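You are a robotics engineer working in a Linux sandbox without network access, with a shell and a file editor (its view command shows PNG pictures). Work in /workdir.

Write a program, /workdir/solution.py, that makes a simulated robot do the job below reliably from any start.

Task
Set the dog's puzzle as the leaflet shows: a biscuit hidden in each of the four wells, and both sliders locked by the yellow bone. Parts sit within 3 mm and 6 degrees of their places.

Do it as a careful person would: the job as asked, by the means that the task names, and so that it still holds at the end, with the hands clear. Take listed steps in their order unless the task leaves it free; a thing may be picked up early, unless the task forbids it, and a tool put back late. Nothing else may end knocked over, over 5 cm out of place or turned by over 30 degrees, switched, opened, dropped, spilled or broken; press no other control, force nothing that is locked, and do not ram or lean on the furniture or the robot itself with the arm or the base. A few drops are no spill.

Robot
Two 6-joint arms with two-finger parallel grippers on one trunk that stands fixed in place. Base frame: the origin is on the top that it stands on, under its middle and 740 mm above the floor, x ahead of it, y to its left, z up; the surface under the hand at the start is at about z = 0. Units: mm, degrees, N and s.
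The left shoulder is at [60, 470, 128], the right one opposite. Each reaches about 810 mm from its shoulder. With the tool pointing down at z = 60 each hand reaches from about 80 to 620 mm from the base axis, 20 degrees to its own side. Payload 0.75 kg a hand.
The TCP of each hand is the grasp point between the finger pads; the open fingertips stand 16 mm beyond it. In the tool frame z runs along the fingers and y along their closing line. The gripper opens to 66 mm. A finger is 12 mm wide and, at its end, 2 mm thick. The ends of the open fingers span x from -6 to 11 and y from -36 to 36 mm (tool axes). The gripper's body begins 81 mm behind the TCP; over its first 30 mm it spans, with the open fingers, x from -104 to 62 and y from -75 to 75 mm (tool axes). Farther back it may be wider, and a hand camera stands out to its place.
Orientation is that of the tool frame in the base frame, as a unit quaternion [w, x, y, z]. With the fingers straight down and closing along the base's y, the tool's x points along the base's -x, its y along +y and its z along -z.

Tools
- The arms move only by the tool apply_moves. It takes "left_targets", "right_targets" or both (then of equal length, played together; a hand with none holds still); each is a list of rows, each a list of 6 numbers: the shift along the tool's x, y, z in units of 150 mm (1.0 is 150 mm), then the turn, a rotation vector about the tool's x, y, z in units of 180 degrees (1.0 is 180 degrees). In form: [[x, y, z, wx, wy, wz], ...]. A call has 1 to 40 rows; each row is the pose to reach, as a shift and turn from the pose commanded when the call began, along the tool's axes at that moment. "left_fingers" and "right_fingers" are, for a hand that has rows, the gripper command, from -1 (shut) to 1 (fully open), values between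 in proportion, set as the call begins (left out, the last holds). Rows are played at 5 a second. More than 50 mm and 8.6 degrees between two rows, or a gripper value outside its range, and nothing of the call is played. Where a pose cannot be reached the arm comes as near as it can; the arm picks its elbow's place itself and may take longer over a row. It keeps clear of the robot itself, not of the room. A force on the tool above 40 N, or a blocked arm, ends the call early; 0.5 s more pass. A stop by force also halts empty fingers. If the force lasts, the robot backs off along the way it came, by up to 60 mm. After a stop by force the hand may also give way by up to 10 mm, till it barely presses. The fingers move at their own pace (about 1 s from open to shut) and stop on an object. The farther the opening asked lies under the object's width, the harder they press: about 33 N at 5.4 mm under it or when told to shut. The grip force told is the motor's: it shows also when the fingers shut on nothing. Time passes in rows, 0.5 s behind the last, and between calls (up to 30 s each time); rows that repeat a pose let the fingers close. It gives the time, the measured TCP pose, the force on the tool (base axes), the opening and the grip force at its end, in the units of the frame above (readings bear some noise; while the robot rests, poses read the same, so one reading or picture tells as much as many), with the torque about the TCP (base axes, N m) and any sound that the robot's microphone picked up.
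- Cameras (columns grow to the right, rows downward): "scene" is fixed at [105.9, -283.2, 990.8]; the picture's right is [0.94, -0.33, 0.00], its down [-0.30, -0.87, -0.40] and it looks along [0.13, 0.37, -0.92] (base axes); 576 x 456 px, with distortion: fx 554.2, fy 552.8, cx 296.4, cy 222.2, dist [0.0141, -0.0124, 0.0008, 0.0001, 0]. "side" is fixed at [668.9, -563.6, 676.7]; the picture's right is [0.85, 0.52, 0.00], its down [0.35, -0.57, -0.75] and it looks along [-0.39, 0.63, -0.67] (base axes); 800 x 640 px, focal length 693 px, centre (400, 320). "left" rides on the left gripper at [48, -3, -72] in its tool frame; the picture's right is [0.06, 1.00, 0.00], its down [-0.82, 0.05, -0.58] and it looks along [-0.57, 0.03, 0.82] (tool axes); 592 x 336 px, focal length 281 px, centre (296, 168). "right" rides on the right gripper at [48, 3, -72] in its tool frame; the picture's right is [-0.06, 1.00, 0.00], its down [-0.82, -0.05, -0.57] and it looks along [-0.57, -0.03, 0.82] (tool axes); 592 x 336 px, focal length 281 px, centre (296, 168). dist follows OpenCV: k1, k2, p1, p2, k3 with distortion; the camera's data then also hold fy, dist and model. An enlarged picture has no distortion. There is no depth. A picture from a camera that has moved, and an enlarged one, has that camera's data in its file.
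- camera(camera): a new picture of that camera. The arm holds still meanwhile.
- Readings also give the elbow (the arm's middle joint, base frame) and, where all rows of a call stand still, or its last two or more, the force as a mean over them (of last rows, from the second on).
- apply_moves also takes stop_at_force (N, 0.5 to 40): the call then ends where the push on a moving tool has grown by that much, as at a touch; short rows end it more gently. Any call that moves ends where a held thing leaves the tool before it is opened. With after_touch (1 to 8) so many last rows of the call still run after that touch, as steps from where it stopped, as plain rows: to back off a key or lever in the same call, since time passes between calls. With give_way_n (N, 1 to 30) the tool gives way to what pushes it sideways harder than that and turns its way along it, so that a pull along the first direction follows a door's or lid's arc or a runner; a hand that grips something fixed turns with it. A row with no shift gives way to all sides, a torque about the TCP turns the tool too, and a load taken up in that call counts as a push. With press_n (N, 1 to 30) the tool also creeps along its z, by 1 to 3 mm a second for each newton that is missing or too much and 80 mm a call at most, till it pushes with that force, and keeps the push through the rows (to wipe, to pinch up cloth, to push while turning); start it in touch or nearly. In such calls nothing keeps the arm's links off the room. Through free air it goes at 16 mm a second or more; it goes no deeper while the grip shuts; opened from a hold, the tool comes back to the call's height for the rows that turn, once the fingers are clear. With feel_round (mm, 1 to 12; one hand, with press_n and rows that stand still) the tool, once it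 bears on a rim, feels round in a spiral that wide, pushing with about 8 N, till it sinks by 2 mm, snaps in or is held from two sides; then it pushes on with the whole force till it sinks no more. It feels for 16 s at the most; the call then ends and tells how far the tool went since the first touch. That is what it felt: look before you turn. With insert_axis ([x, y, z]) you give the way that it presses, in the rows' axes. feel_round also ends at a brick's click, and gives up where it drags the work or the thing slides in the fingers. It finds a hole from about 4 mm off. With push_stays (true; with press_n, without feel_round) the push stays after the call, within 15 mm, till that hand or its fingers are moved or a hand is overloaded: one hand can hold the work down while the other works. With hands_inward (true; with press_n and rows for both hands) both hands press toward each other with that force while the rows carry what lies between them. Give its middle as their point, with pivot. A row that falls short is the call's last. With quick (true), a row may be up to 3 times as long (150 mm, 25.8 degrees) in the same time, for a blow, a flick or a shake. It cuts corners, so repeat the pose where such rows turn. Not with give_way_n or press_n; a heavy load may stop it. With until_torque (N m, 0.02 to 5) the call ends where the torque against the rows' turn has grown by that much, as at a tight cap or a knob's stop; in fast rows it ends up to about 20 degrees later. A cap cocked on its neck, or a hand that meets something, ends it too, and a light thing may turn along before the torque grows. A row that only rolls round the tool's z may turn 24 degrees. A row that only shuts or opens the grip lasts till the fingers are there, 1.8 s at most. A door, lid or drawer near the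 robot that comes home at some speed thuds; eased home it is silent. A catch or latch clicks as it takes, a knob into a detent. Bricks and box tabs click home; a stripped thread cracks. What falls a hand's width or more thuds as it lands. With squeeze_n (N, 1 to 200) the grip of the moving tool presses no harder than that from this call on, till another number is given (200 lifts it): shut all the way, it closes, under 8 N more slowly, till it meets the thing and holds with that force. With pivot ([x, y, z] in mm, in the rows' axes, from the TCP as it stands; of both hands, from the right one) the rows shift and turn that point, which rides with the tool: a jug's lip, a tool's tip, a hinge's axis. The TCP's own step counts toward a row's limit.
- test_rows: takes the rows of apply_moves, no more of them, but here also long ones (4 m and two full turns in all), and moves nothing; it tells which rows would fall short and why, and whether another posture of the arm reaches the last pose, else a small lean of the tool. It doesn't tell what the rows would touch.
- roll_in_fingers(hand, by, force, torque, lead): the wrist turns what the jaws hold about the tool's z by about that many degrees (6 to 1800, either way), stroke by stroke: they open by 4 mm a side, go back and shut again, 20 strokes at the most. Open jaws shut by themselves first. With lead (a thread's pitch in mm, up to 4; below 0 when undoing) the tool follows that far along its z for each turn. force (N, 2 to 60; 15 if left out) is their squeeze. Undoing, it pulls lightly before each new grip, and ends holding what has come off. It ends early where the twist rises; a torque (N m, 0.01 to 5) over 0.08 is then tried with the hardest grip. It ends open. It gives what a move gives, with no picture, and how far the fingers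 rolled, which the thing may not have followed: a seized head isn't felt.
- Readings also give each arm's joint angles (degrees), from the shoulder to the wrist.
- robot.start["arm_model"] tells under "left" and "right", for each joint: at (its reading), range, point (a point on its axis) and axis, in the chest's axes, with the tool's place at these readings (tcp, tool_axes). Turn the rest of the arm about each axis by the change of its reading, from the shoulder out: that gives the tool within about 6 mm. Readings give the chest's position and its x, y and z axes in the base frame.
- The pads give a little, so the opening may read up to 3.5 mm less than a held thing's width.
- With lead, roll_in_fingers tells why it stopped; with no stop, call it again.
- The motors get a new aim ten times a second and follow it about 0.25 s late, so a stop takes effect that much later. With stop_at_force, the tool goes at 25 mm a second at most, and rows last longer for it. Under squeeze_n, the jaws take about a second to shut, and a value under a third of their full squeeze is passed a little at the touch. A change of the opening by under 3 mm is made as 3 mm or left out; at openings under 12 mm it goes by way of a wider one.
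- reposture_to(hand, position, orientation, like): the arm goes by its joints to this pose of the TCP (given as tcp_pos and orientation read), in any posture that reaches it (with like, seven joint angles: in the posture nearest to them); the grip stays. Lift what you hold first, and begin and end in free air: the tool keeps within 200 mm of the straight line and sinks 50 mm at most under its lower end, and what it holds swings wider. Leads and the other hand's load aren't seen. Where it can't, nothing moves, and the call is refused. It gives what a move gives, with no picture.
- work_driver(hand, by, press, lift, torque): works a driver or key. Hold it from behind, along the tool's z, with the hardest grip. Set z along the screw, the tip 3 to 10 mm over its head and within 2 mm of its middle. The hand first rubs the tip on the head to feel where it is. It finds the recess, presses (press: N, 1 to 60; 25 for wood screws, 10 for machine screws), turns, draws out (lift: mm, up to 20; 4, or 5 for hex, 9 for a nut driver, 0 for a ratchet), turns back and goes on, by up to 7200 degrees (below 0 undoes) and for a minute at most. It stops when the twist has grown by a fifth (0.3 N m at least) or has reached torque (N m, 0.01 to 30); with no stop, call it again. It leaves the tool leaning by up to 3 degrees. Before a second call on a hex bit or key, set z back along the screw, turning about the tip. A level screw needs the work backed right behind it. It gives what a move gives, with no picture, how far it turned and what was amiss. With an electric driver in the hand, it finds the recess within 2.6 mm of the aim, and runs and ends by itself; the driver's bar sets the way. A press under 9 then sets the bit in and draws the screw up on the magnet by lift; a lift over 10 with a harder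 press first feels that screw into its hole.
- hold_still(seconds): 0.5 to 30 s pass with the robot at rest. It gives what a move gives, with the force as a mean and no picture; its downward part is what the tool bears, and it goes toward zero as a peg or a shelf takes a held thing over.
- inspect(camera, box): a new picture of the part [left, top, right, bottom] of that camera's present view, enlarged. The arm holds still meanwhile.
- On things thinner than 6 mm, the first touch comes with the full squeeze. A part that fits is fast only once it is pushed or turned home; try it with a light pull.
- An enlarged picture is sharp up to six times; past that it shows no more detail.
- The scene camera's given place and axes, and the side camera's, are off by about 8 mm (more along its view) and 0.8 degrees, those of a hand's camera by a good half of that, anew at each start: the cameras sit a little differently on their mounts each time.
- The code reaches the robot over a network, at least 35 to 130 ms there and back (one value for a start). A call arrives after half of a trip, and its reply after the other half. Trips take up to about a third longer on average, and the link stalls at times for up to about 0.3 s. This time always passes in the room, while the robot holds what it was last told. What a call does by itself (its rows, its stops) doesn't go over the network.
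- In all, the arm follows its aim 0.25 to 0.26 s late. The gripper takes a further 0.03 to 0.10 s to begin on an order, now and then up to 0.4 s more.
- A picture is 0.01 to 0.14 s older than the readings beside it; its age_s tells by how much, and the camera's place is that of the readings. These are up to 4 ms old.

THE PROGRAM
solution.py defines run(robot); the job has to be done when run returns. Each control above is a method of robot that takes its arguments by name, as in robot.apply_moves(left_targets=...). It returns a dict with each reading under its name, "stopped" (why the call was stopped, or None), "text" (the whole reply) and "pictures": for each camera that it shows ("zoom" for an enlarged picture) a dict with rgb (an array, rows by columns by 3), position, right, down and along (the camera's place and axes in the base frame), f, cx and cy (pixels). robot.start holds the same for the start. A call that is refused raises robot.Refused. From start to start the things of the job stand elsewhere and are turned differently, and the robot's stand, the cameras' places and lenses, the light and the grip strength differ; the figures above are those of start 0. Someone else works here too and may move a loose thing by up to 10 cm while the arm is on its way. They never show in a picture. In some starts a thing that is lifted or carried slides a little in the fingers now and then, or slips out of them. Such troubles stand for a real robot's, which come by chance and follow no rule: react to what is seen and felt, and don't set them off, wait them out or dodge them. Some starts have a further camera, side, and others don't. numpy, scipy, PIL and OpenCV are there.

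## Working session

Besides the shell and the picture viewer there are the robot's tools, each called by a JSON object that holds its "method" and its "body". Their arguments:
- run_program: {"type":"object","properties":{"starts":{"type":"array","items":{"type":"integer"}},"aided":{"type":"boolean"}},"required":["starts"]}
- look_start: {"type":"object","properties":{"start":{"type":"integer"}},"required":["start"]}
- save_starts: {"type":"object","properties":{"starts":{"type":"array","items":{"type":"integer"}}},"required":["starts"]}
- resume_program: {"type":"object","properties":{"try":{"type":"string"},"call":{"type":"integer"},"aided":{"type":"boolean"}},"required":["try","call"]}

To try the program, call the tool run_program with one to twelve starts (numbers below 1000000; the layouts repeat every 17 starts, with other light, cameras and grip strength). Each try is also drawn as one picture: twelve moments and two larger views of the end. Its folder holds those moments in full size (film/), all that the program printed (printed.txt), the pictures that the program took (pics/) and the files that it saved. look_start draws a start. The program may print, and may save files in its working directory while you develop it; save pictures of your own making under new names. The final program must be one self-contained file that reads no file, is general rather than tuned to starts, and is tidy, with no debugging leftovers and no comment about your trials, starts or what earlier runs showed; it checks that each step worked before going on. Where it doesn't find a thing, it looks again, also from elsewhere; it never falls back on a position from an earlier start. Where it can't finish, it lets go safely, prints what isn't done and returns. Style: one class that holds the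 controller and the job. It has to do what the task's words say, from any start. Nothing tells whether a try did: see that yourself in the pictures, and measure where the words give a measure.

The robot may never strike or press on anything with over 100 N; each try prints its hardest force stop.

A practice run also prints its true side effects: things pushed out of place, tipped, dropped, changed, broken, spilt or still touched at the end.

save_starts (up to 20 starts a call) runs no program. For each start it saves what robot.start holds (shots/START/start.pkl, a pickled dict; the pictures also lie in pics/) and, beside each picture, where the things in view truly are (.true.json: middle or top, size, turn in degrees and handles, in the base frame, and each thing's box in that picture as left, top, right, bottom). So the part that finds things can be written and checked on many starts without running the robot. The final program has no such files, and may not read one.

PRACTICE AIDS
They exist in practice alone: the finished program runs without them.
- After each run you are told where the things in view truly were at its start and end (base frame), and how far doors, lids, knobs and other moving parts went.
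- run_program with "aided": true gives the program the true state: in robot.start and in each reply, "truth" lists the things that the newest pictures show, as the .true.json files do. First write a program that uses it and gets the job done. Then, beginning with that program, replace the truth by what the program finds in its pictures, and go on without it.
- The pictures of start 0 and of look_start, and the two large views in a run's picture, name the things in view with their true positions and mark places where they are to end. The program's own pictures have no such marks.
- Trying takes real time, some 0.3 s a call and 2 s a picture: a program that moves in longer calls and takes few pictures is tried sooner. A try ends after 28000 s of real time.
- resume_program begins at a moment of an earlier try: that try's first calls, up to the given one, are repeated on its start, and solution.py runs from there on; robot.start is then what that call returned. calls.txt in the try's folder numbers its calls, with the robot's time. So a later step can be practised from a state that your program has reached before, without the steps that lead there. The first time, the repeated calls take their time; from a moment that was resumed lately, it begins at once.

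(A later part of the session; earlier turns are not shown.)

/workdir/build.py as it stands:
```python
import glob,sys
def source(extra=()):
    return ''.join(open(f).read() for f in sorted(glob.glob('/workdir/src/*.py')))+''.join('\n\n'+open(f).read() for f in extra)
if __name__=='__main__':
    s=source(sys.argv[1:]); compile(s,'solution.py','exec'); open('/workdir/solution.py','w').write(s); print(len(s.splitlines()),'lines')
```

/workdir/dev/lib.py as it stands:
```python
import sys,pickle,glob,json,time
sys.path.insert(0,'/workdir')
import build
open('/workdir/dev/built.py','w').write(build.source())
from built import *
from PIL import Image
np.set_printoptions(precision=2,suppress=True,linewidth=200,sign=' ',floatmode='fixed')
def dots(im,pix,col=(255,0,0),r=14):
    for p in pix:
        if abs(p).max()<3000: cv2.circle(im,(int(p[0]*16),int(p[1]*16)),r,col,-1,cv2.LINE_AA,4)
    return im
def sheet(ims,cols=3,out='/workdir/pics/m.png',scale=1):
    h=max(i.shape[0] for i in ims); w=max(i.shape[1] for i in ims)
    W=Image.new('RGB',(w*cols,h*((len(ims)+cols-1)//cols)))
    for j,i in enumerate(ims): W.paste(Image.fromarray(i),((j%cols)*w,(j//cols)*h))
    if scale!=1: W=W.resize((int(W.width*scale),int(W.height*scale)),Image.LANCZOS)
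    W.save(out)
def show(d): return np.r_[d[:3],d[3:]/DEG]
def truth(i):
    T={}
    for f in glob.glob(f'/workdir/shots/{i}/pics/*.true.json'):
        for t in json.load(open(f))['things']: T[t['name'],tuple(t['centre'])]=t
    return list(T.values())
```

```bash
cd /workdir; cat src/e_control.py; cat dev/debug.py
```

```text
# ---------------------------------------------------------------- the controller and the job

YAWS = np.arange(24) * 15 * DEG
LEANS = np.array([0, 10, -10, 20, -20, 30]) * DEG
SLANT, ASIDE = 7 * DEG, 4.5
CRUISE, CLEARANCE = 72.0, 20.0
PATIENCE = 10
SWEEP = grid((380, 220, 60, -80, 520), (-300, -130, 130, 300), (0,))


class PuzzleSetter:
    """A step that meets with a setback raises RuntimeError; the hand then lets go and the step begins anew."""

    def __init__(self, robot):
        self.robot = robot
        self.arms = [arm_of(robot.start, side) for side in ('left', 'right')]
        self.cameras = {name: Record(table=table_colour(picture), frame=camera_pose(picture))
                        for name, picture in robot.start['pictures'].items() if name in ('scene', 'side')}
        self.body = [(0, 0, 50, 60), (0, 0, 36, 400)]
        self.body += [(*arm.shoulder[:2], *size) for arm in self.arms for size in ((105, 25), (78, 190))]
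        self.board = self.leaflet = None
        self.loose, self.disproved, self.places = [], [], leaflet_places()
        self.setbacks, self.shaken, self.chance = 0, False, np.random.default_rng(0)
        for arm in self.arms:
            arm.table = table_colour(robot.start['pictures'][arm.side])
            self.take_readings(arm, robot.start)
            arm.aim = arm.joints + USUAL_LEAD.mean(0)

    @property
    def placed(self):
        return [place.part for place in self.places if place.part]

    def things(self, but=None):
        """Kind and pose of each part that lies open on the table or the board."""
        on_top = [part for part in self.placed if part.kind is not BISCUIT]
        return [(part.kind, part.pose) for part in self.loose if part is not but] + \
            [(part.kind, self.board @ part.pose) for part in on_top if part is not but]

    def missing(self, kind):
        """How many parts of a kind are not accounted for."""
        known = self.loose + self.placed + [arm.held for arm in self.arms if arm.held]
        return kind.count - sum(part.kind is kind for part in known)

    def undone(self):
        return [place for place in self.places if not done(place)]

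    # ------------------------------------------------------------ moving

    def take_readings(self, arm, reply):
        arm.opening = reply[arm.side + '_width']
        self.locate(arm, pose_of_quaternion(reply[arm.side + '_tcp_pos'], reply[arm.side + '_orientation']))

    def locate(self, arm, read):
        arm.joints = joints_of(arm, read)
        arm.tool = true_tool(arm, arm.joints, arm.errors)

    def send(self, arm, aims, **options):
        """Plays joint aims as rows."""
        steps = [step for before, aim in zip([arm.aim] + aims, aims) for step in short_steps(arm, before, aim)]
        for first in range(0, len(steps), 40):
            batch, start = steps[first:first + 40], tool_of(arm, arm.aim)
            rows = [(difference(start, tool_of(arm, aim)) / np.repeat((150, np.pi), 3)).tolist() for aim in batch]
            try:
                reply = self.robot.apply_moves(**{arm.side + '_targets': rows}, **options)
            except self.robot.Refused as refusal:
                raise RuntimeError(f'a move was refused: {refusal}') from refusal
            self.take_readings(arm, reply)
            arm.aim, arm.parked = batch[-1], False
            if reply['stopped'] or 'out of reach' in reply['text']:
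                last_played = min(batch, key=lambda aim: abs(aim - arm.joints).sum())
                arm.aim, arm.halted = arm.joints.copy() if reply['stopped'] else last_played, True
                raise RuntimeError(f'the {arm.side} hand was stopped: {reply["stopped"] or "out of reach"}')

    def restate_aim(self, arm):
        """Commands the arm's pose outright, since a stop leaves in doubt from where the rows count."""
        arm.aim = arm.joints + arm.lead.mean(0)
        tool = tool_of(arm, arm.aim)
        with suppress(self.robot.Refused):
            self.take_readings(arm, self.robot.reposture_to(
                hand=arm.side, position=tool[:3, 3].tolist(), orientation=quaternion_of(tool).tolist(),
                like=np.insert(arm.aim / DEG, 2, 0).tolist()))
        arm.halted = False

    def set_fingers(self, arm, opening, squeeze=200):
        command = float(np.clip(2 * opening / FULL_OPENING - 1, -1, 1))
        self.send(arm, [arm.aim], squeeze_n=squeeze, **{arm.side + '_fingers': command})
        for _ in range(4):
            before = arm.opening
            if abs(before - opening) < 1.5:
                break
            self.send(arm, [arm.aim])
            if abs(arm.opening - before) < 0.3:
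                break

    def follow(self, arm, path, force=None):
        """Takes the joints along a path, aiming ahead by what their friction needs; force is for work in touch."""
        path, joints = np.array(path), np.arange(6)
        moving = abs(path - arm.joints).max(0) > LEAST_TURN
        forward, before, aims, push = path[-1] > arm.joints, arm.joints, [], 0
        if force is not None:
            push = force @ jacobian_of(arm, path[-1], tool_of(arm, path[-1])[:3, 3])[:3] / STIFFNESS
            moving |= abs(push) > LEAST_TURN
        for point in path:
            forward = np.where(abs(point - before) > 0.1 * LEAST_TURN, point > before, forward)
            aims.append(np.where(moving, point + arm.lead[forward.astype(int), joints] + push, arm.aim))
            before = point
        self.send(arm, aims + aims[-1:])
        if force is None:
            change = np.clip(arm.aim - arm.joints - arm.lead[forward.astype(int), joints], -DEG, DEG) * moving
            arm.lead += change * np.where(np.array([~forward, forward]), 0.8, 0.3)
            arm.lead = np.clip(arm.lead, USUAL_LEAD - 2.5 * DEG, USUAL_LEAD + 2.5 * DEG)
            arm.lead[1] = np.maximum(arm.lead[1], arm.lead[0] + 0.5 * (USUAL_LEAD[1] - USUAL_LEAD[0]))

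    def glide(self, arm, tool, pace=25.0, force=None):
        goal = joints_for(arm, tool)
        if stretch(arm, tool) > 0.992 or abs(goal[5] - arm.joints[5]) > np.pi or (abs(goal) > 174 * DEG).any():
            raise RuntimeError(f'the {arm.side} hand cannot reach that far')
        self.follow(arm, course(arm, arm.joints, goal, pace), force)

    def settle(self, arm, tool, flat, height, point=FINGERTIP * Z):
        """Brings a point of the tool to within flat and height of its place, sparing the sticky shoulder if it can."""
        goal = transform(tool, point)
        for _ in range(8):
            here = transform(arm.tool, point)
            miss = np.r_[goal - here, rotation_vector(tool[:3, :3] @ arm.tool[:3, :3].T)]
            if near_enough(miss, flat, height):
                return
            if np.linalg.norm(miss[:3]) > 7 or np.linalg.norm(miss[3:]) > 2.5 * DEG:
                self.glide(arm, tool, 10)
                continue
            weights = np.array([1, 1, 0.6, 40, 40, 60])
            slopes = np.vstack([jacobian_of(arm, arm.joints, here) * weights[:, None], np.diag([3, 120, 15, 8, 5, 3])])
            turn = np.linalg.lstsq(slopes, np.r_[miss * weights, np.zeros(6)], rcond=None)[0]
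            self.follow(arm, [arm.joints + turn / 2, arm.joints + turn])
        if np.linalg.norm(goal - transform(arm.tool, point)) > 8:
            raise RuntimeError(f'the {arm.side} hand does not get to its place')

    def room(self, tool, opening, ignore=None, load=None):
        """By how much a gripper and its load clear everything but the ignored part, beyond what they need."""
        local = hand_points(opening)
        if load:
            rim = transform(load.grip, turned(((load.kind.radius, 0),), count=8))
            local = np.vstack([local, np.c_[rim, np.full(len(rim), 2)]])
        points = transform(tool, local[:, :3])
        posts = [(*at[:2, 3], radius, at[2, 3] + height)
                 for kind, at in self.things(ignore) for radius, height in kind.posts]
        distance = np.minimum(post_distance(points, self.body + posts), points[:, 2] + 12 * (local[:, 3] < 4))
        if self.board is not None:
            distance = np.minimum(distance, board_distance(points, self.board))
        if self.leaflet:
            distance = np.minimum(distance, leaflet_distance(points, self.leaflet.pose))
        return (distance - local[:, 3]).min()

    def lowest(self, arm, tool):
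        """The height of the fingertips, or of the foot of their load."""
        points = transform(arm.held.grip, np.vstack(arm.held.kind.solids)) if arm.held else FINGERTIP * Z[None]
        return transform(tool, points)[:, 2].min()

    def rise(self, arm, height):
        """Goes straight up till nothing of the hand or its load is lower than height."""
        lift = height - self.lowest(arm, arm.tool)
        if lift > 8:
            self.glide(arm, drawn_in(arm, raised(arm.tool, lift)), 18)

    def travel(self, arm, tool, pace=36.0):
        """Goes over everything to a pose in free air, by way of the middle of the arm's range if need be."""
        for other in self.arms:
            if other is not arm and not other.parked and arm.parked is not None:
                self.park(other)
        self.rise(arm, CRUISE)
        start, end = arm.joints, joints_for(arm, tool)
        routes = [[]]
        for lift in (25, 50, 80):
            over = [joints_for(arm, drawn_in(arm, raised(frame, lift))) for frame in (arm.tool, tool)]
            routes += [over[1:], over[:1], over]
        bearings = [-(start[0] + share * (end[0] - start[0])) for share in (0.5, 0.2, 0.8)]
        for radius, height, bearing in grid((400, 300), (150, 210), bearings + [-np.sign(arm.shoulder[1]) * 50 * DEG]):
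            point = np.r_[arm.shoulder[:2] + radius * np.array([np.cos(bearing), np.sin(bearing)]), height]
            middle = joints_for(arm, pointing_down(point, bearing))
            routes.append([np.r_[middle[:5], joints[5]] for joints in (start, end)])
        ends = np.array([arm.tool[:3, 3], tool[:3, 3]])
        at_ends = np.array([self.room(frame, arm.opening, load=arm.held) for frame in (arm.tool, tool)])
        best = None
        for route in routes:
            stops = [start] + route + [end]
            path = [joints for a, b in zip(stops, stops[1:]) for joints in course(arm, a, b, pace)]
            frames = [true_tool(arm, joints, arm.errors) for joints in path]
            rooms = np.array([self.room(frame, arm.opening, load=arm.held) for frame in frames])
            needs = [min(CLEARANCE, *(at_ends + 0.3 * np.linalg.norm(ends - frame[:3, 3], axis=1))) for frame in frames]
            margin = (rooms - needs).min() + 3
            if best is None or margin > best[0] + 2 or margin > 0:
                best = (margin, rooms.min(), path)
            if margin > 0:
                break
        if best[1] < min(0, *at_ends) - 4:
            raise RuntimeError(f'the {arm.side} hand finds no free way')
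        self.follow(arm, best[2])

    def park(self, arm, bearing=8 * DEG):
        bearing *= np.sign(arm.shoulder[1])
        point = arm.shoulder + (200 * np.cos(bearing), 200 * np.sin(bearing), 135)
        arm.parked = None
        self.travel(arm, pointing_down(point, bearing))
        arm.parked = True

    # ------------------------------------------------------------ looking

    def look(self, arm):
        picture = self.robot.camera(camera=arm.side)['pictures'][arm.side]
        self.locate(arm, camera_pose(picture) @ inverse(arm.given_mount))
        view = view_of(picture, arm.table, arm.tool @ arm.mount)
        view.hidden = silhouette(view, arm.tool, [finger_solid(arm.opening, side) for side in (1, -1)])
        return view

    def without(self, view, things):
        """The view with some things, each a pose and its solids, counted as hidden."""
        hidden = view.hidden.copy()
        for frame, solids in things:
            if min(transform(inverse(view.frame) @ frame, solid)[:, 2].max() for solid in solids) > 0:
                hidden |= grown(silhouette(view, frame, solids), 1)
        return altered(view, hidden=hidden)

    def on_board(self):
        return [(self.board @ part.pose, part.kind.solids) for part in self.placed if part.kind is not BISCUIT]

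    def singled_out(self, view, kind, frame, but=None):
        """The view without the things that stand before a part at frame or may be mistaken for it."""
        own, hidden = grown(silhouette(view, frame, kind.solids), 1), view.hidden.copy()
        for other, at in self.things(but):
            before = np.linalg.norm(at[:3, 3] - view.frame[:3, 3]) < np.linalg.norm(frame[:3, 3] - view.frame[:3, 3])
            if (before or other is kind) and apart(at, frame) < 120:
                shown = grown(silhouette(view, at, other.solids), 3) & colour_mask(view, other)
                hidden |= shown & (own == 0) if other is kind else shown
        view = altered(view, hidden=hidden)
        return self.without(view, [(self.board, [BOARD_SOLID])]) if kind is BISCUIT and frame[2, 3] < 4 else view

    def measure_mount(self, arm):
        """Finds how the hand's camera sits, from the dark fingers' outline against the brightest of a few views."""
        brightest = 0
        for bearing in (-40, -16, 8):
            self.park(arm, bearing * DEG)
            self.set_fingers(arm, FULL_OPENING)
            self.send(arm, [arm.aim] * 3)
            picture = self.robot.camera(camera=arm.side)['pictures'][arm.side]
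            brightest = np.maximum(brightest, picture['rgb'])
        arm.given_mount = inverse(tool_of(arm, arm.joints)) @ camera_pose(picture)
        fit = fit_mount(view_of({**picture, 'rgb': brightest}, arm.table, arm.given_mount), arm.opening)
        if fit.share < 0.85:
            raise RuntimeError(f'the {arm.side} camera does not show the fingers clearly')
        arm.mount = inverse(fit.pose) @ arm.given_mount

    def track_board(self, arm, view, search=True):
        """Updates the board's pose from a hand's view; tells whether the view shows it well enough."""
        load = [(arm.tool @ arm.held.grip, arm.held.kind.solids)] if arm.held else []
        for spread, reaches, least in ((spread_of(2, 0.7, 0.25, 1), (6, 4, 3, 2, 2), 0.8),
                                       (spread_of(8, 1, 0.3, 4), (20, 14, 9, 6, 4, 2, 2), 0.68)):
            fit = fit_board(self.without(view, load + self.on_board()), levelled(self.board), spread, reaches)
            if fit.share > least and fit.count > 50:
                break
        else:
            fit = search and find_board(self.without(view, load), self.board[:3, 3], 120, spread_of(30, 1, 0.3, 8))
            if not fit or fit.share < 0.68 or fit.count < 120:
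                return False
        self.board = fit.pose
        return True

    def notice(self, view, close=True):
        """Updates the list of loose parts from a view, and gives those that it shows."""
        fixed = [(self.board, [BOARD_SOLID])] + self.on_board()
        view = self.without(view, fixed + ([(self.leaflet.pose, [LEAFLET_SOLID])] if self.leaflet else []))
< truncated lines 273-304 >
...prove(self, part):
        """Forgets a part; only a hand's camera is believed if it shows one there again."""
        self.forget(part)
        self.disproved.append(part)

    def fixed_view(self, name):
        camera = self.cameras[name]
        return view_of(self.robot.camera(camera=name)['pictures'][name], camera.table, camera.frame)

    def survey(self, register=False):
        """Looks over the table with the arms parked; register sets the fixed cameras by the board's known pose."""
        for arm in self.arms:
            if not arm.parked:
                self.park(arm)
        for name in sorted(self.cameras, reverse=True):
            camera, view = self.cameras[name], self.fixed_view(name)
            fit = find_board(view, np.array([280.0, 0.0]), 400, spread_of(30, 15, 1, 5))
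            if fit and fit.count > 250:
                gap = difference(fit.pose, self.board) if register else np.full(6, np.inf)
                if np.hypot(gap[0], gap[1]) > 50 or abs(gap[5]) > 4 * DEG:
                    self.board = levelled(fit.pose)
                view.frame = camera.frame = levelled(self.board) @ inverse(fit.pose) @ view.frame
            leaflet = find_leaflet(view)
            if leaflet.score > (0.9 * self.leaflet.score if self.leaflet else 0.65):
                self.leaflet = leaflet
            if self.board is not None:
                self.notice(view, close=False)

    def viewpoint(self, arm, point, roll, distance=125, lean=0.0, ahead=8.0):
        """A free tool pose that brings a point into the clear part of the hand camera's view, or as near as may be."""
        bearing = np.arctan2(*(point - arm.shoulder)[1::-1])
        tool = pointing_down(point, bearing + roll, lean)
        tool = tool @ pose((ahead, 0, -distance))
        for _ in range(40):
            if within_reach(arm, tool, joints_for(arm, tool)) and stretch(arm, tool) < 0.93 and \
                    self.room(tool, FULL_OPENING) > 25:
                return tool
            tool[:3, 3] += 10 * unit(arm.shoulder + (250, 0, 80) - tool[:3, 3])
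        return None

    def views_of(self, point, rolls=(0,)):
        """Yields a hand and its view of a point, from each of these sides that a hand gets to."""
        for roll in rolls:
            tools = [(arm, self.viewpoint(arm, point, roll * DEG)) for arm in self.arms]
            tools = [(arm, tool) for arm, tool in tools if tool is not None]
            if tools:
                arm, tool = min(tools, key=lambda entry: apart(entry[1], pose(point)) + 40 * entry[0].parked)
                self.travel(arm, tool)
                self.set_fingers(arm, FULL_OPENING)
                yield arm, self.look(arm)

    def unexplained(self, view, kind):
        """The view without the leaflet and the known parts of a kind."""
        things = [(part.pose, kind.solids) for part in self.loose if part.kind is kind]
        things += [(self.board @ part.pose, kind.solids) for part in self.placed if part.kind is kind]
        return self.without(view, things + ([(self.leaflet.pose, [LEAFLET_SOLID])] if self.leaflet else []))

    def search_well(self, place):
        """Looks for a biscuit that has dropped into a well, where it may lie flat or stand on edge."""
        for arm, view in self.views_of(transform(self.board, place.entry[:3, 3]), (0, 60)):
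            if self.track_board(arm, view):
                at, fit = self.sighted(view, place, place.rest), fit_biscuit_on_edge(view, self.board, place.rest)
                if at is not None:
                    place.part = Part(BISCUIT, at)
                elif fit.match > 0.87 and fit.lead > 0.08:
                    self.loose.append(Part(BISCUIT, fit.pose))
                elif fit.match > 0.7:
                    continue
                return

    def search(self, kind):
        """Looks with the hands for the missing parts of a kind: on the board, where their colour shows, all round.

        After repeated setbacks it begins farther on, lest the same false find end it each time.
        """
        for place in self.places:
            if place.kind is kind is BISCUIT and not place.part and self.missing(kind):
                self.search_well(place)
        points = [transform(self.board, (x, y, BOARD_TOP)) for x, y in grid((-50, 50), (CHANNEL_Y, 45))]
        points += [place for name in self.cameras
                   for _, place in blobs(self.unexplained(self.fixed_view(name), kind), kind, FLOOR / 2)]
        points = np.roll(np.vstack([points, SWEEP]), -max(0, self.setbacks - 3), axis=0)
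        for index, point in enumerate(points):
            if not self.missing(kind) or any(np.linalg.norm(point[:2] - other[:2]) < 40 for other in points[:index]):
                continue
            for arm, view in self.views_of(point, (0, 50)):
                self.track_board(arm, view, search=False)
                self.notice(view)
                self.notice_stray(view, kind)
                if not self.missing(kind):
                    return
        if self.missing(kind):
            raise LookupError(f'a {kind.name} is not to be found')

    def search_board(self):
        for point in SWEEP:
            for _, view in self.views_of(point):
                fit = find_board(view, point, 160, spread_of(30, 15, 4, 8))
                if fit and fit.share > 0.8 and fit.count > 150:
                    self.board = levelled(fit.pose)
                    return
        raise LookupError('the board is not to be found')

    def calibrate(self):
        """Finds the errors in both arms' readings by looking at the board from several sides."""
        sightings, start = [], self.board
        for arm in self.arms:
            for roll, distance, lean in ((-70, 125, 5), (0, 170, 18), (70, 125, 5), (0, 110, -5), (-30, 150, 25)):
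                if sum(other is arm for other, _, _ in sightings) >= 3:
                    break
                tool = self.viewpoint(arm, transform(self.board, BOARD_TOP * Z), roll * DEG, distance, lean * DEG, -15)
                if tool is None:
                    continue
                self.travel(arm, tool)
                fit = find_board(self.look(arm), self.board[:3, 3], 130, spread_of(30, 15, 4, 8))
                if fit and fit.share > 0.8 and fit.count > 150:
                    fit.pose = inverse(arm.tool) @ fit.pose
                    sightings.append((arm, arm.joints, fit))
                    errors, self.board = calibrated(self.arms, sightings, start)
                    for each, own in zip(self.arms, errors):
                        each.errors = own
                        self.locate(each, tool_of(each, each.joints))
        if not all(any(other is arm for other, _, _ in sightings) for arm in self.arms):
            self.board = None
            raise RuntimeError('a hand did not get to see the board')

    def prepare(self):
        for arm in self.arms:
            self.measure_mount(arm)
        self.survey()
        if self.board is None:
            self.search_board()
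        self.calibrate()
        self.survey(register=True)
import pickle, traceback, time, functools
_LOG=[]; _CALLS=[0]; _T=[0]; _TRUTH=[None]
def _f(v,n=1): return '['+' '.join(f'{x:.{n}f}' for x in np.ravel(v))+']'
def _show(d): return _f(np.r_[d[:3],d[3:]/DEG])
def _say(*a):
    _TXT.append(f'{_CALLS[0]:4d} {_T[0]:6.1f} '+' '.join(str(x) for x in a))
_TXT=[]
class _Proxy:
    def __init__(s,r): s._r=r; s.start=r.start; s.Refused=r.Refused; _TRUTH[0]=r.start.get('truth')
    def __getattr__(s,n):
        def call(**k):
            try: r=getattr(s._r,n)(**k)
            except s.Refused as e: _say('NOTE REFUSED',n,e); raise
            _CALLS[0]+=1; _T[0]=r.get('t',_T[0])
            if r.get('pictures') and r.get('truth'): _TRUTH[0]=r['truth']
            if 'out of reach' in r.get('text',''): _say('NOTE SHORT',[v for q,v in r.items() if 'out of reach' in q])
            if r.get('stopped'): _say('STOPPED',r['stopped'],'|',r['text'][:600].replace('\n',' / '))
            return r
        return call
def _wrap(name,after=None,before=None):
    old=getattr(PuzzleSetter,name)
    def new(s,*a,**k):
        if before: before(s,*a,**k)
        try: r=old(s,*a,**k)
        except Exception as e:
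            if not hasattr(e,'said'): e.said=1; _say('SETBACK in',name,':',e,'' if type(e) in (RuntimeError,LookupError) else traceback.format_exc()[-700:].replace('\n','/'))
            raise
        if after: after(s,r,*a,**k)
        return r
    setattr(PuzzleSetter,name,new)
_wrap('check_load',lambda s,at,arm:_say('    load at',_f(at[:3,3]),'tilt %.1f'%(tilt(at)/DEG),'lead',_f((arm.aim-arm.joints)/DEG)))
_wrap('glide',lambda s,r,arm,tool,pace=25,force=None:force is not None and arm.held and _say('    stage miss',_f(transform(arm.tool,FINGERTIP*Z)-transform(tool,FINGERTIP*Z))))
def _keep(s,view,arm):
    _LOG.append(dict(call=_CALLS[0],side=arm.side,frame=view.frame,tool=arm.tool,opening=arm.opening,table=arm.table,board=s.board,held=arm.held and (arm.held.kind.name,arm.held.grip),placed=[(p.kind.name,p.pose) for p in s.placed],loose=[(p.kind.name,p.pose) for p in s.loose]))
_wrap('look',_keep)
_wrap('plan',lambda s,p,*a:_say('PLAN',p.part.kind.name,p.arm.side,_f(p.part.pose[:2,3],0),'->',_f((p.place.rest if p.place else p.spot)[:2,3],0),'RELAY'*(p.place is None),'yaw %.0f lean %.0f cost %.1f'%(p.yaw/DEG,p.lean/DEG,p.cost)))
_wrap('pick',lambda s,r,p:_say('  picked span',p.arm.opening,'grip err',_show(difference(inverse(grip_pose(p.part.kind,p.yaw,p.lean)),p.arm.held.grip))))
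_S=[0]
_wrap('settle',lambda s,r,arm,tool,flat,h,point=FINGERTIP*Z:_say('    settle',r,_CALLS[0]-_S[0],'calls miss',_f(transform(arm.tool,point)-transform(tool,point)),_f(rotation_vector(arm.tool[:3,:3]@tool[:3,:3].T)/DEG)),lambda *a,**k:_S.__setitem__(0,_CALLS[0]))
_wrap('glide',lambda s,r,arm,tool,pace=25,force=None:force is None and _say('      glide',pace,'miss',_f(transform(arm.tool,FINGERTIP*Z)-transform(tool,FINGERTIP*Z)),'stretch %.2f'%stretch(arm,tool)))
_G=[0]
_wrap('check_grip',lambda s,r,arm,view:arm.held and _say('    grip change',_show(difference(_G[0],arm.held.grip)),arm.opening),lambda s,arm,view:_G.__setitem__(0,arm.held.grip))
_B=[0]
_wrap('track_board',lambda s,r,*a,**k:_say('    board',r,_show(difference(_B[0],s.board))),lambda s,*a,**k:_B.__setitem__(0,levelled(s.board)))
_wrap('calibrate',lambda s,r:[_say('CAL',a.side,_f(a.errors[:6]/DEG),_show(a.errors[6:])) for a in s.arms])
_wrap('survey',lambda s,r,**k:_say('SURVEY board',s.board is not None and _f([*s.board[:2,3],heading(s.board)/DEG]),'leaflet',s.leaflet and _f([*s.leaflet.pose[:2,3],heading(s.leaflet.pose)/DEG,s.leaflet.score]),[p.kind.name[:2]+_f(p.pose[:2,3],0) for p in s.loose]))
_wrap('travel',lambda s,r,arm,tool,pace=36:_say('      travel',pace,'miss',_f(transform(arm.tool,FINGERTIP*Z)-transform(tool,FINGERTIP*Z)),'low %.0f stretch %.2f'%(s.lowest(arm,arm.tool),stretch(arm,tool))))
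def _true_on_board(kind,frame):
    T=_TRUTH[0] or []
    T=T['things'] if isinstance(T,dict) else T
    b=[t for t in T if 'board' in t['name']]
    if not b: return None
    B=pose((*b[0]['centre'][:2],0),Z*b[0]['yaw']*DEG)
    c=[(transform(inverse(B),t['centre'])-frame[:3,3]-Z*t['size'][2]/2,t) for t in T if kind.name.split()[0] in t['name']]
    if not c: return None
    d,t=min(c,key=lambda e:np.linalg.norm(e[0])); return _f(d)+' tilt %s yaw %.0f'%(t['tilt'],wrapped((t['yaw']-b[0]['yaw'])*DEG,kind.period or 0.01)/DEG)
_FITS=[]
def _sighted(s,at,view,place,frame):
    kind=place.kind; fit=max(_FITS,key=lambda f:(getattr(f,'hug',0)+f.share)*min(f.count,30))
    _say('  INSPECT',kind.name,at is not None,'share %.2f n %d hug %.2f afloat %d'%(fit.share,fit.count,getattr(fit,'hug',0),getattr(fit,'afloat',0)),_show(difference(s.board@frame,fit.pose)),'true',_true_on_board(kind,frame))
_wrap('sighted',_sighted,lambda *a:_FITS.clear())
_fw=fit_biscuit_in_well
def fit_biscuit_in_well(*a):
    _FITS.append(_fw(*a)); return _FITS[-1]
for _n in ('take_step','free_hands','align','insert','bring','carry','push','inspect','set_down','lower_biscuit','centre','review','search','prepare'):
    if hasattr(PuzzleSetter,_n): _wrap(_n)
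_wrap('centre',lambda s,r,place:_say('NOTE centred to',_f((place.part.pose-place.rest)[:2,3])),lambda s,place:_say('NOTE centre from',_f((place.part.pose-place.rest)[:2,3])))
_wrap('search',None,lambda s,kind:_say('NOTE search',kind.name))
_wrap('review',None,lambda s:_say('REVIEW'))
_fm=fit_mount
def fit_mount(view,opening):
    f=_fm(view,opening); _say('NOTE'*int(f.share<.85),'mount share %.2f'%f.share); return f
_cal=calibrated
def calibrated(arms,sightings,board):
    _say('  sighting',sightings[-1][0].side,'share %.2f n %d'%(sightings[-1][2].share,sightings[-1][2].count)); return _cal(arms,sightings,board)
_fp=fit_part
def fit_part(view,kind,start,spread,reach,board=None):
    f=_fp(view,kind,start,spread,reach,board); _FITS.append(f)
    if spread[0]<30 and spread[0]!=7 and spread[2]!=0.3: _say('      fit',kind.name,'share %.2f n %d match %.2f seen %.2f'%(f.share,f.count,f.match,f.seen),_show(difference(start,f.pose)))
    return f
_fbi=fit_biscuit
def fit_biscuit(view,board,starts,spread,reaches):
    f=_fbi(view,board,starts,spread,reaches); _say('      fitbis',len(starts),'share %.2f n %d'%(f.share,f.count)); return f
_fs=find_stray
def find_stray(view,kind,board):
    f=_fs(view,kind,board); _say('NOTE stray',kind.name,f and (_f(f.pose[:3,3]),'tilt %.0f share %.2f match %.2f hug %.2f'%(tilt(f.pose)/DEG,f.share,f.match,f.hug)),'true',_true_on_board(kind,inverse(board)@f.pose) if f else ''); return f
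_fb=fit_board
def fit_board(view,start,spread,reaches):
    f=_fb(view,start,spread,reaches)
    if spread[0]<30: _say('      boardfit share %.2f n %d'%(f.share,f.count),_show(np.sqrt(np.diag(f.doubt))))
    return f
_LEAD=[np.zeros(6),np.zeros(6)]
def _leads(s,r,arm,*a,**k):
    d=(arm.lead-USUAL_LEAD)/DEG; _LEAD[0]=np.minimum(_LEAD[0],d.min(0)); _LEAD[1]=np.maximum(_LEAD[1],d.max(0))
_wrap('follow',_leads)
_run=run
def run(robot):
    t=time.process_time()
    proxy=_Proxy(robot)
    try: _run(proxy)
    except Exception: print(traceback.format_exc()[-1500:])
    if _TRUTH[0]:
        proxy.camera(camera='scene')
        want=[(SLIDER,(-SLIDER_X,CHANNEL_Y)),(SLIDER,(SLIDER_X,CHANNEL_Y)),(BONE,(0,CHANNEL_Y)),(ROUND_COVER,ROUND_AT),(SQUARE_COVER,SQUARE_AT)]
        _say('BISC',' | '.join(str(_true_on_board(BISCUIT,pose((*a,9)))) for a in WELLS))
        _say('FINAL',' | '.join(k.name[:2]+str(_true_on_board(k,pose((*a,FLOOR)))) for k,a in want))
    _say('leads',_f(_LEAD[0]),_f(_LEAD[1]))
    _say('END cpu %.0f'%(time.process_time()-t)); print(_TXT[-1])
    open('trace.txt','w').write('\n'.join(_TXT)+'\n'); pickle.dump(_LOG,open('looks.pkl','wb'))
_wrap('restate_aim',lambda s,r,arm:_say('NOTE restated; lead',_f((arm.aim-arm.joints)/DEG),'moved',_show(difference(_G[0],arm.tool))),lambda s,arm:_G.__setitem__(0,arm.tool))
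```

```bash
cd /workdir; cp -r src src_v11; python3 build.py dev/debug.py; cat dev/ends.py; cat dev/bt.py
```

```text
2008 lines
import sys,numpy as np
W=[(-55.5,-40),(55.5,-40),(-52,46),(52,46)]
G={'b':W,'s':W[:2],'o':[(0,-40)],'r':[W[2]],'g':[W[3]]}; ZZ={'b':17,'s':47,'o':46,'r':55,'g':49}; P={'s':180,'o':180,'g':90}
for l in open(f'ends/{sys.argv[1]}.txt'):
    n,rest=l.split(' ',1); items=[i.split() for i in rest.split(';')]
    bx,by,ba=map(float,items[0][1:]); c,s=np.cos(np.radians(ba)),np.sin(np.radians(ba))
    out={k:[] for k in G}; yaw=[];dz=[]
    for k,*v in items[1:]:
        v=list(map(float,v)); x,y=v[0]-bx,v[1]-by; p=np.array([c*x+s*y,-s*x+c*y])
        d=np.linalg.norm(np.array(G[k])-p,axis=1); out[k].append((int(d.argmin()),d.min())); dz.append(abs(v[2]-ZZ[k]))
        if k in P: yaw.append(abs((v[3]-ba+P[k]/2)%P[k]-P[k]/2))
    print(n,'wells',sorted(i for i,_ in out['b']),'bisc',' '.join('%.1f'%d for _,d in sorted(out['b'])),'| parts',' '.join('%.1f'%d for k in 'sorg' for _,d in out[k]),'| dz',max(dz),'yaw',max(yaw))
from lib import *
from ov import pic_of
run=sys.argv[1]; bx,by,ba=map(float,sys.argv[2:5])
d=f'/workdir/runs/{run}'
files=sorted(glob.glob(d+'/pics/*_left.png')+glob.glob(d+'/pics/*_right.png'))
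tab={s:table_colour(pic_of(d+f'/pics/000_{s}.png')) for s in ('left','right')}
B=pose((bx,by,0),Z*ba*DEG); ims=[]
for f in files[5:]:
    j=pic_of(f); side=f.split('_')[-1][:-4]
    v=view_of(j,tab[side],camera_pose(j))
    fit=find_board(v,B[:3,3],70,spread_of(30,15,4,8))
    if not fit or fit.share<0.6 or abs(wrapped(heading(fit.pose)-heading(B)))>0.3: continue
    v.hidden=robot_pixels(v)
    out=[]
    for w in WELLS:
        g=fit_biscuit_in_well(v,fit.pose,pose((*w,WELL_FLOOR)))
        at=(inverse(fit.pose)@g.pose)[:2,3]-w
        out.append('%5.1f %5.1f (%2d %.1f)'%(*at,g.count,g.match) if g.share>0.76 and g.count>=18 and g.match>0.2 else ' '*20)
    print(f.split('/')[-1].ljust(14),'%.2f'%fit.share,' | '.join(out),flush=True)
```

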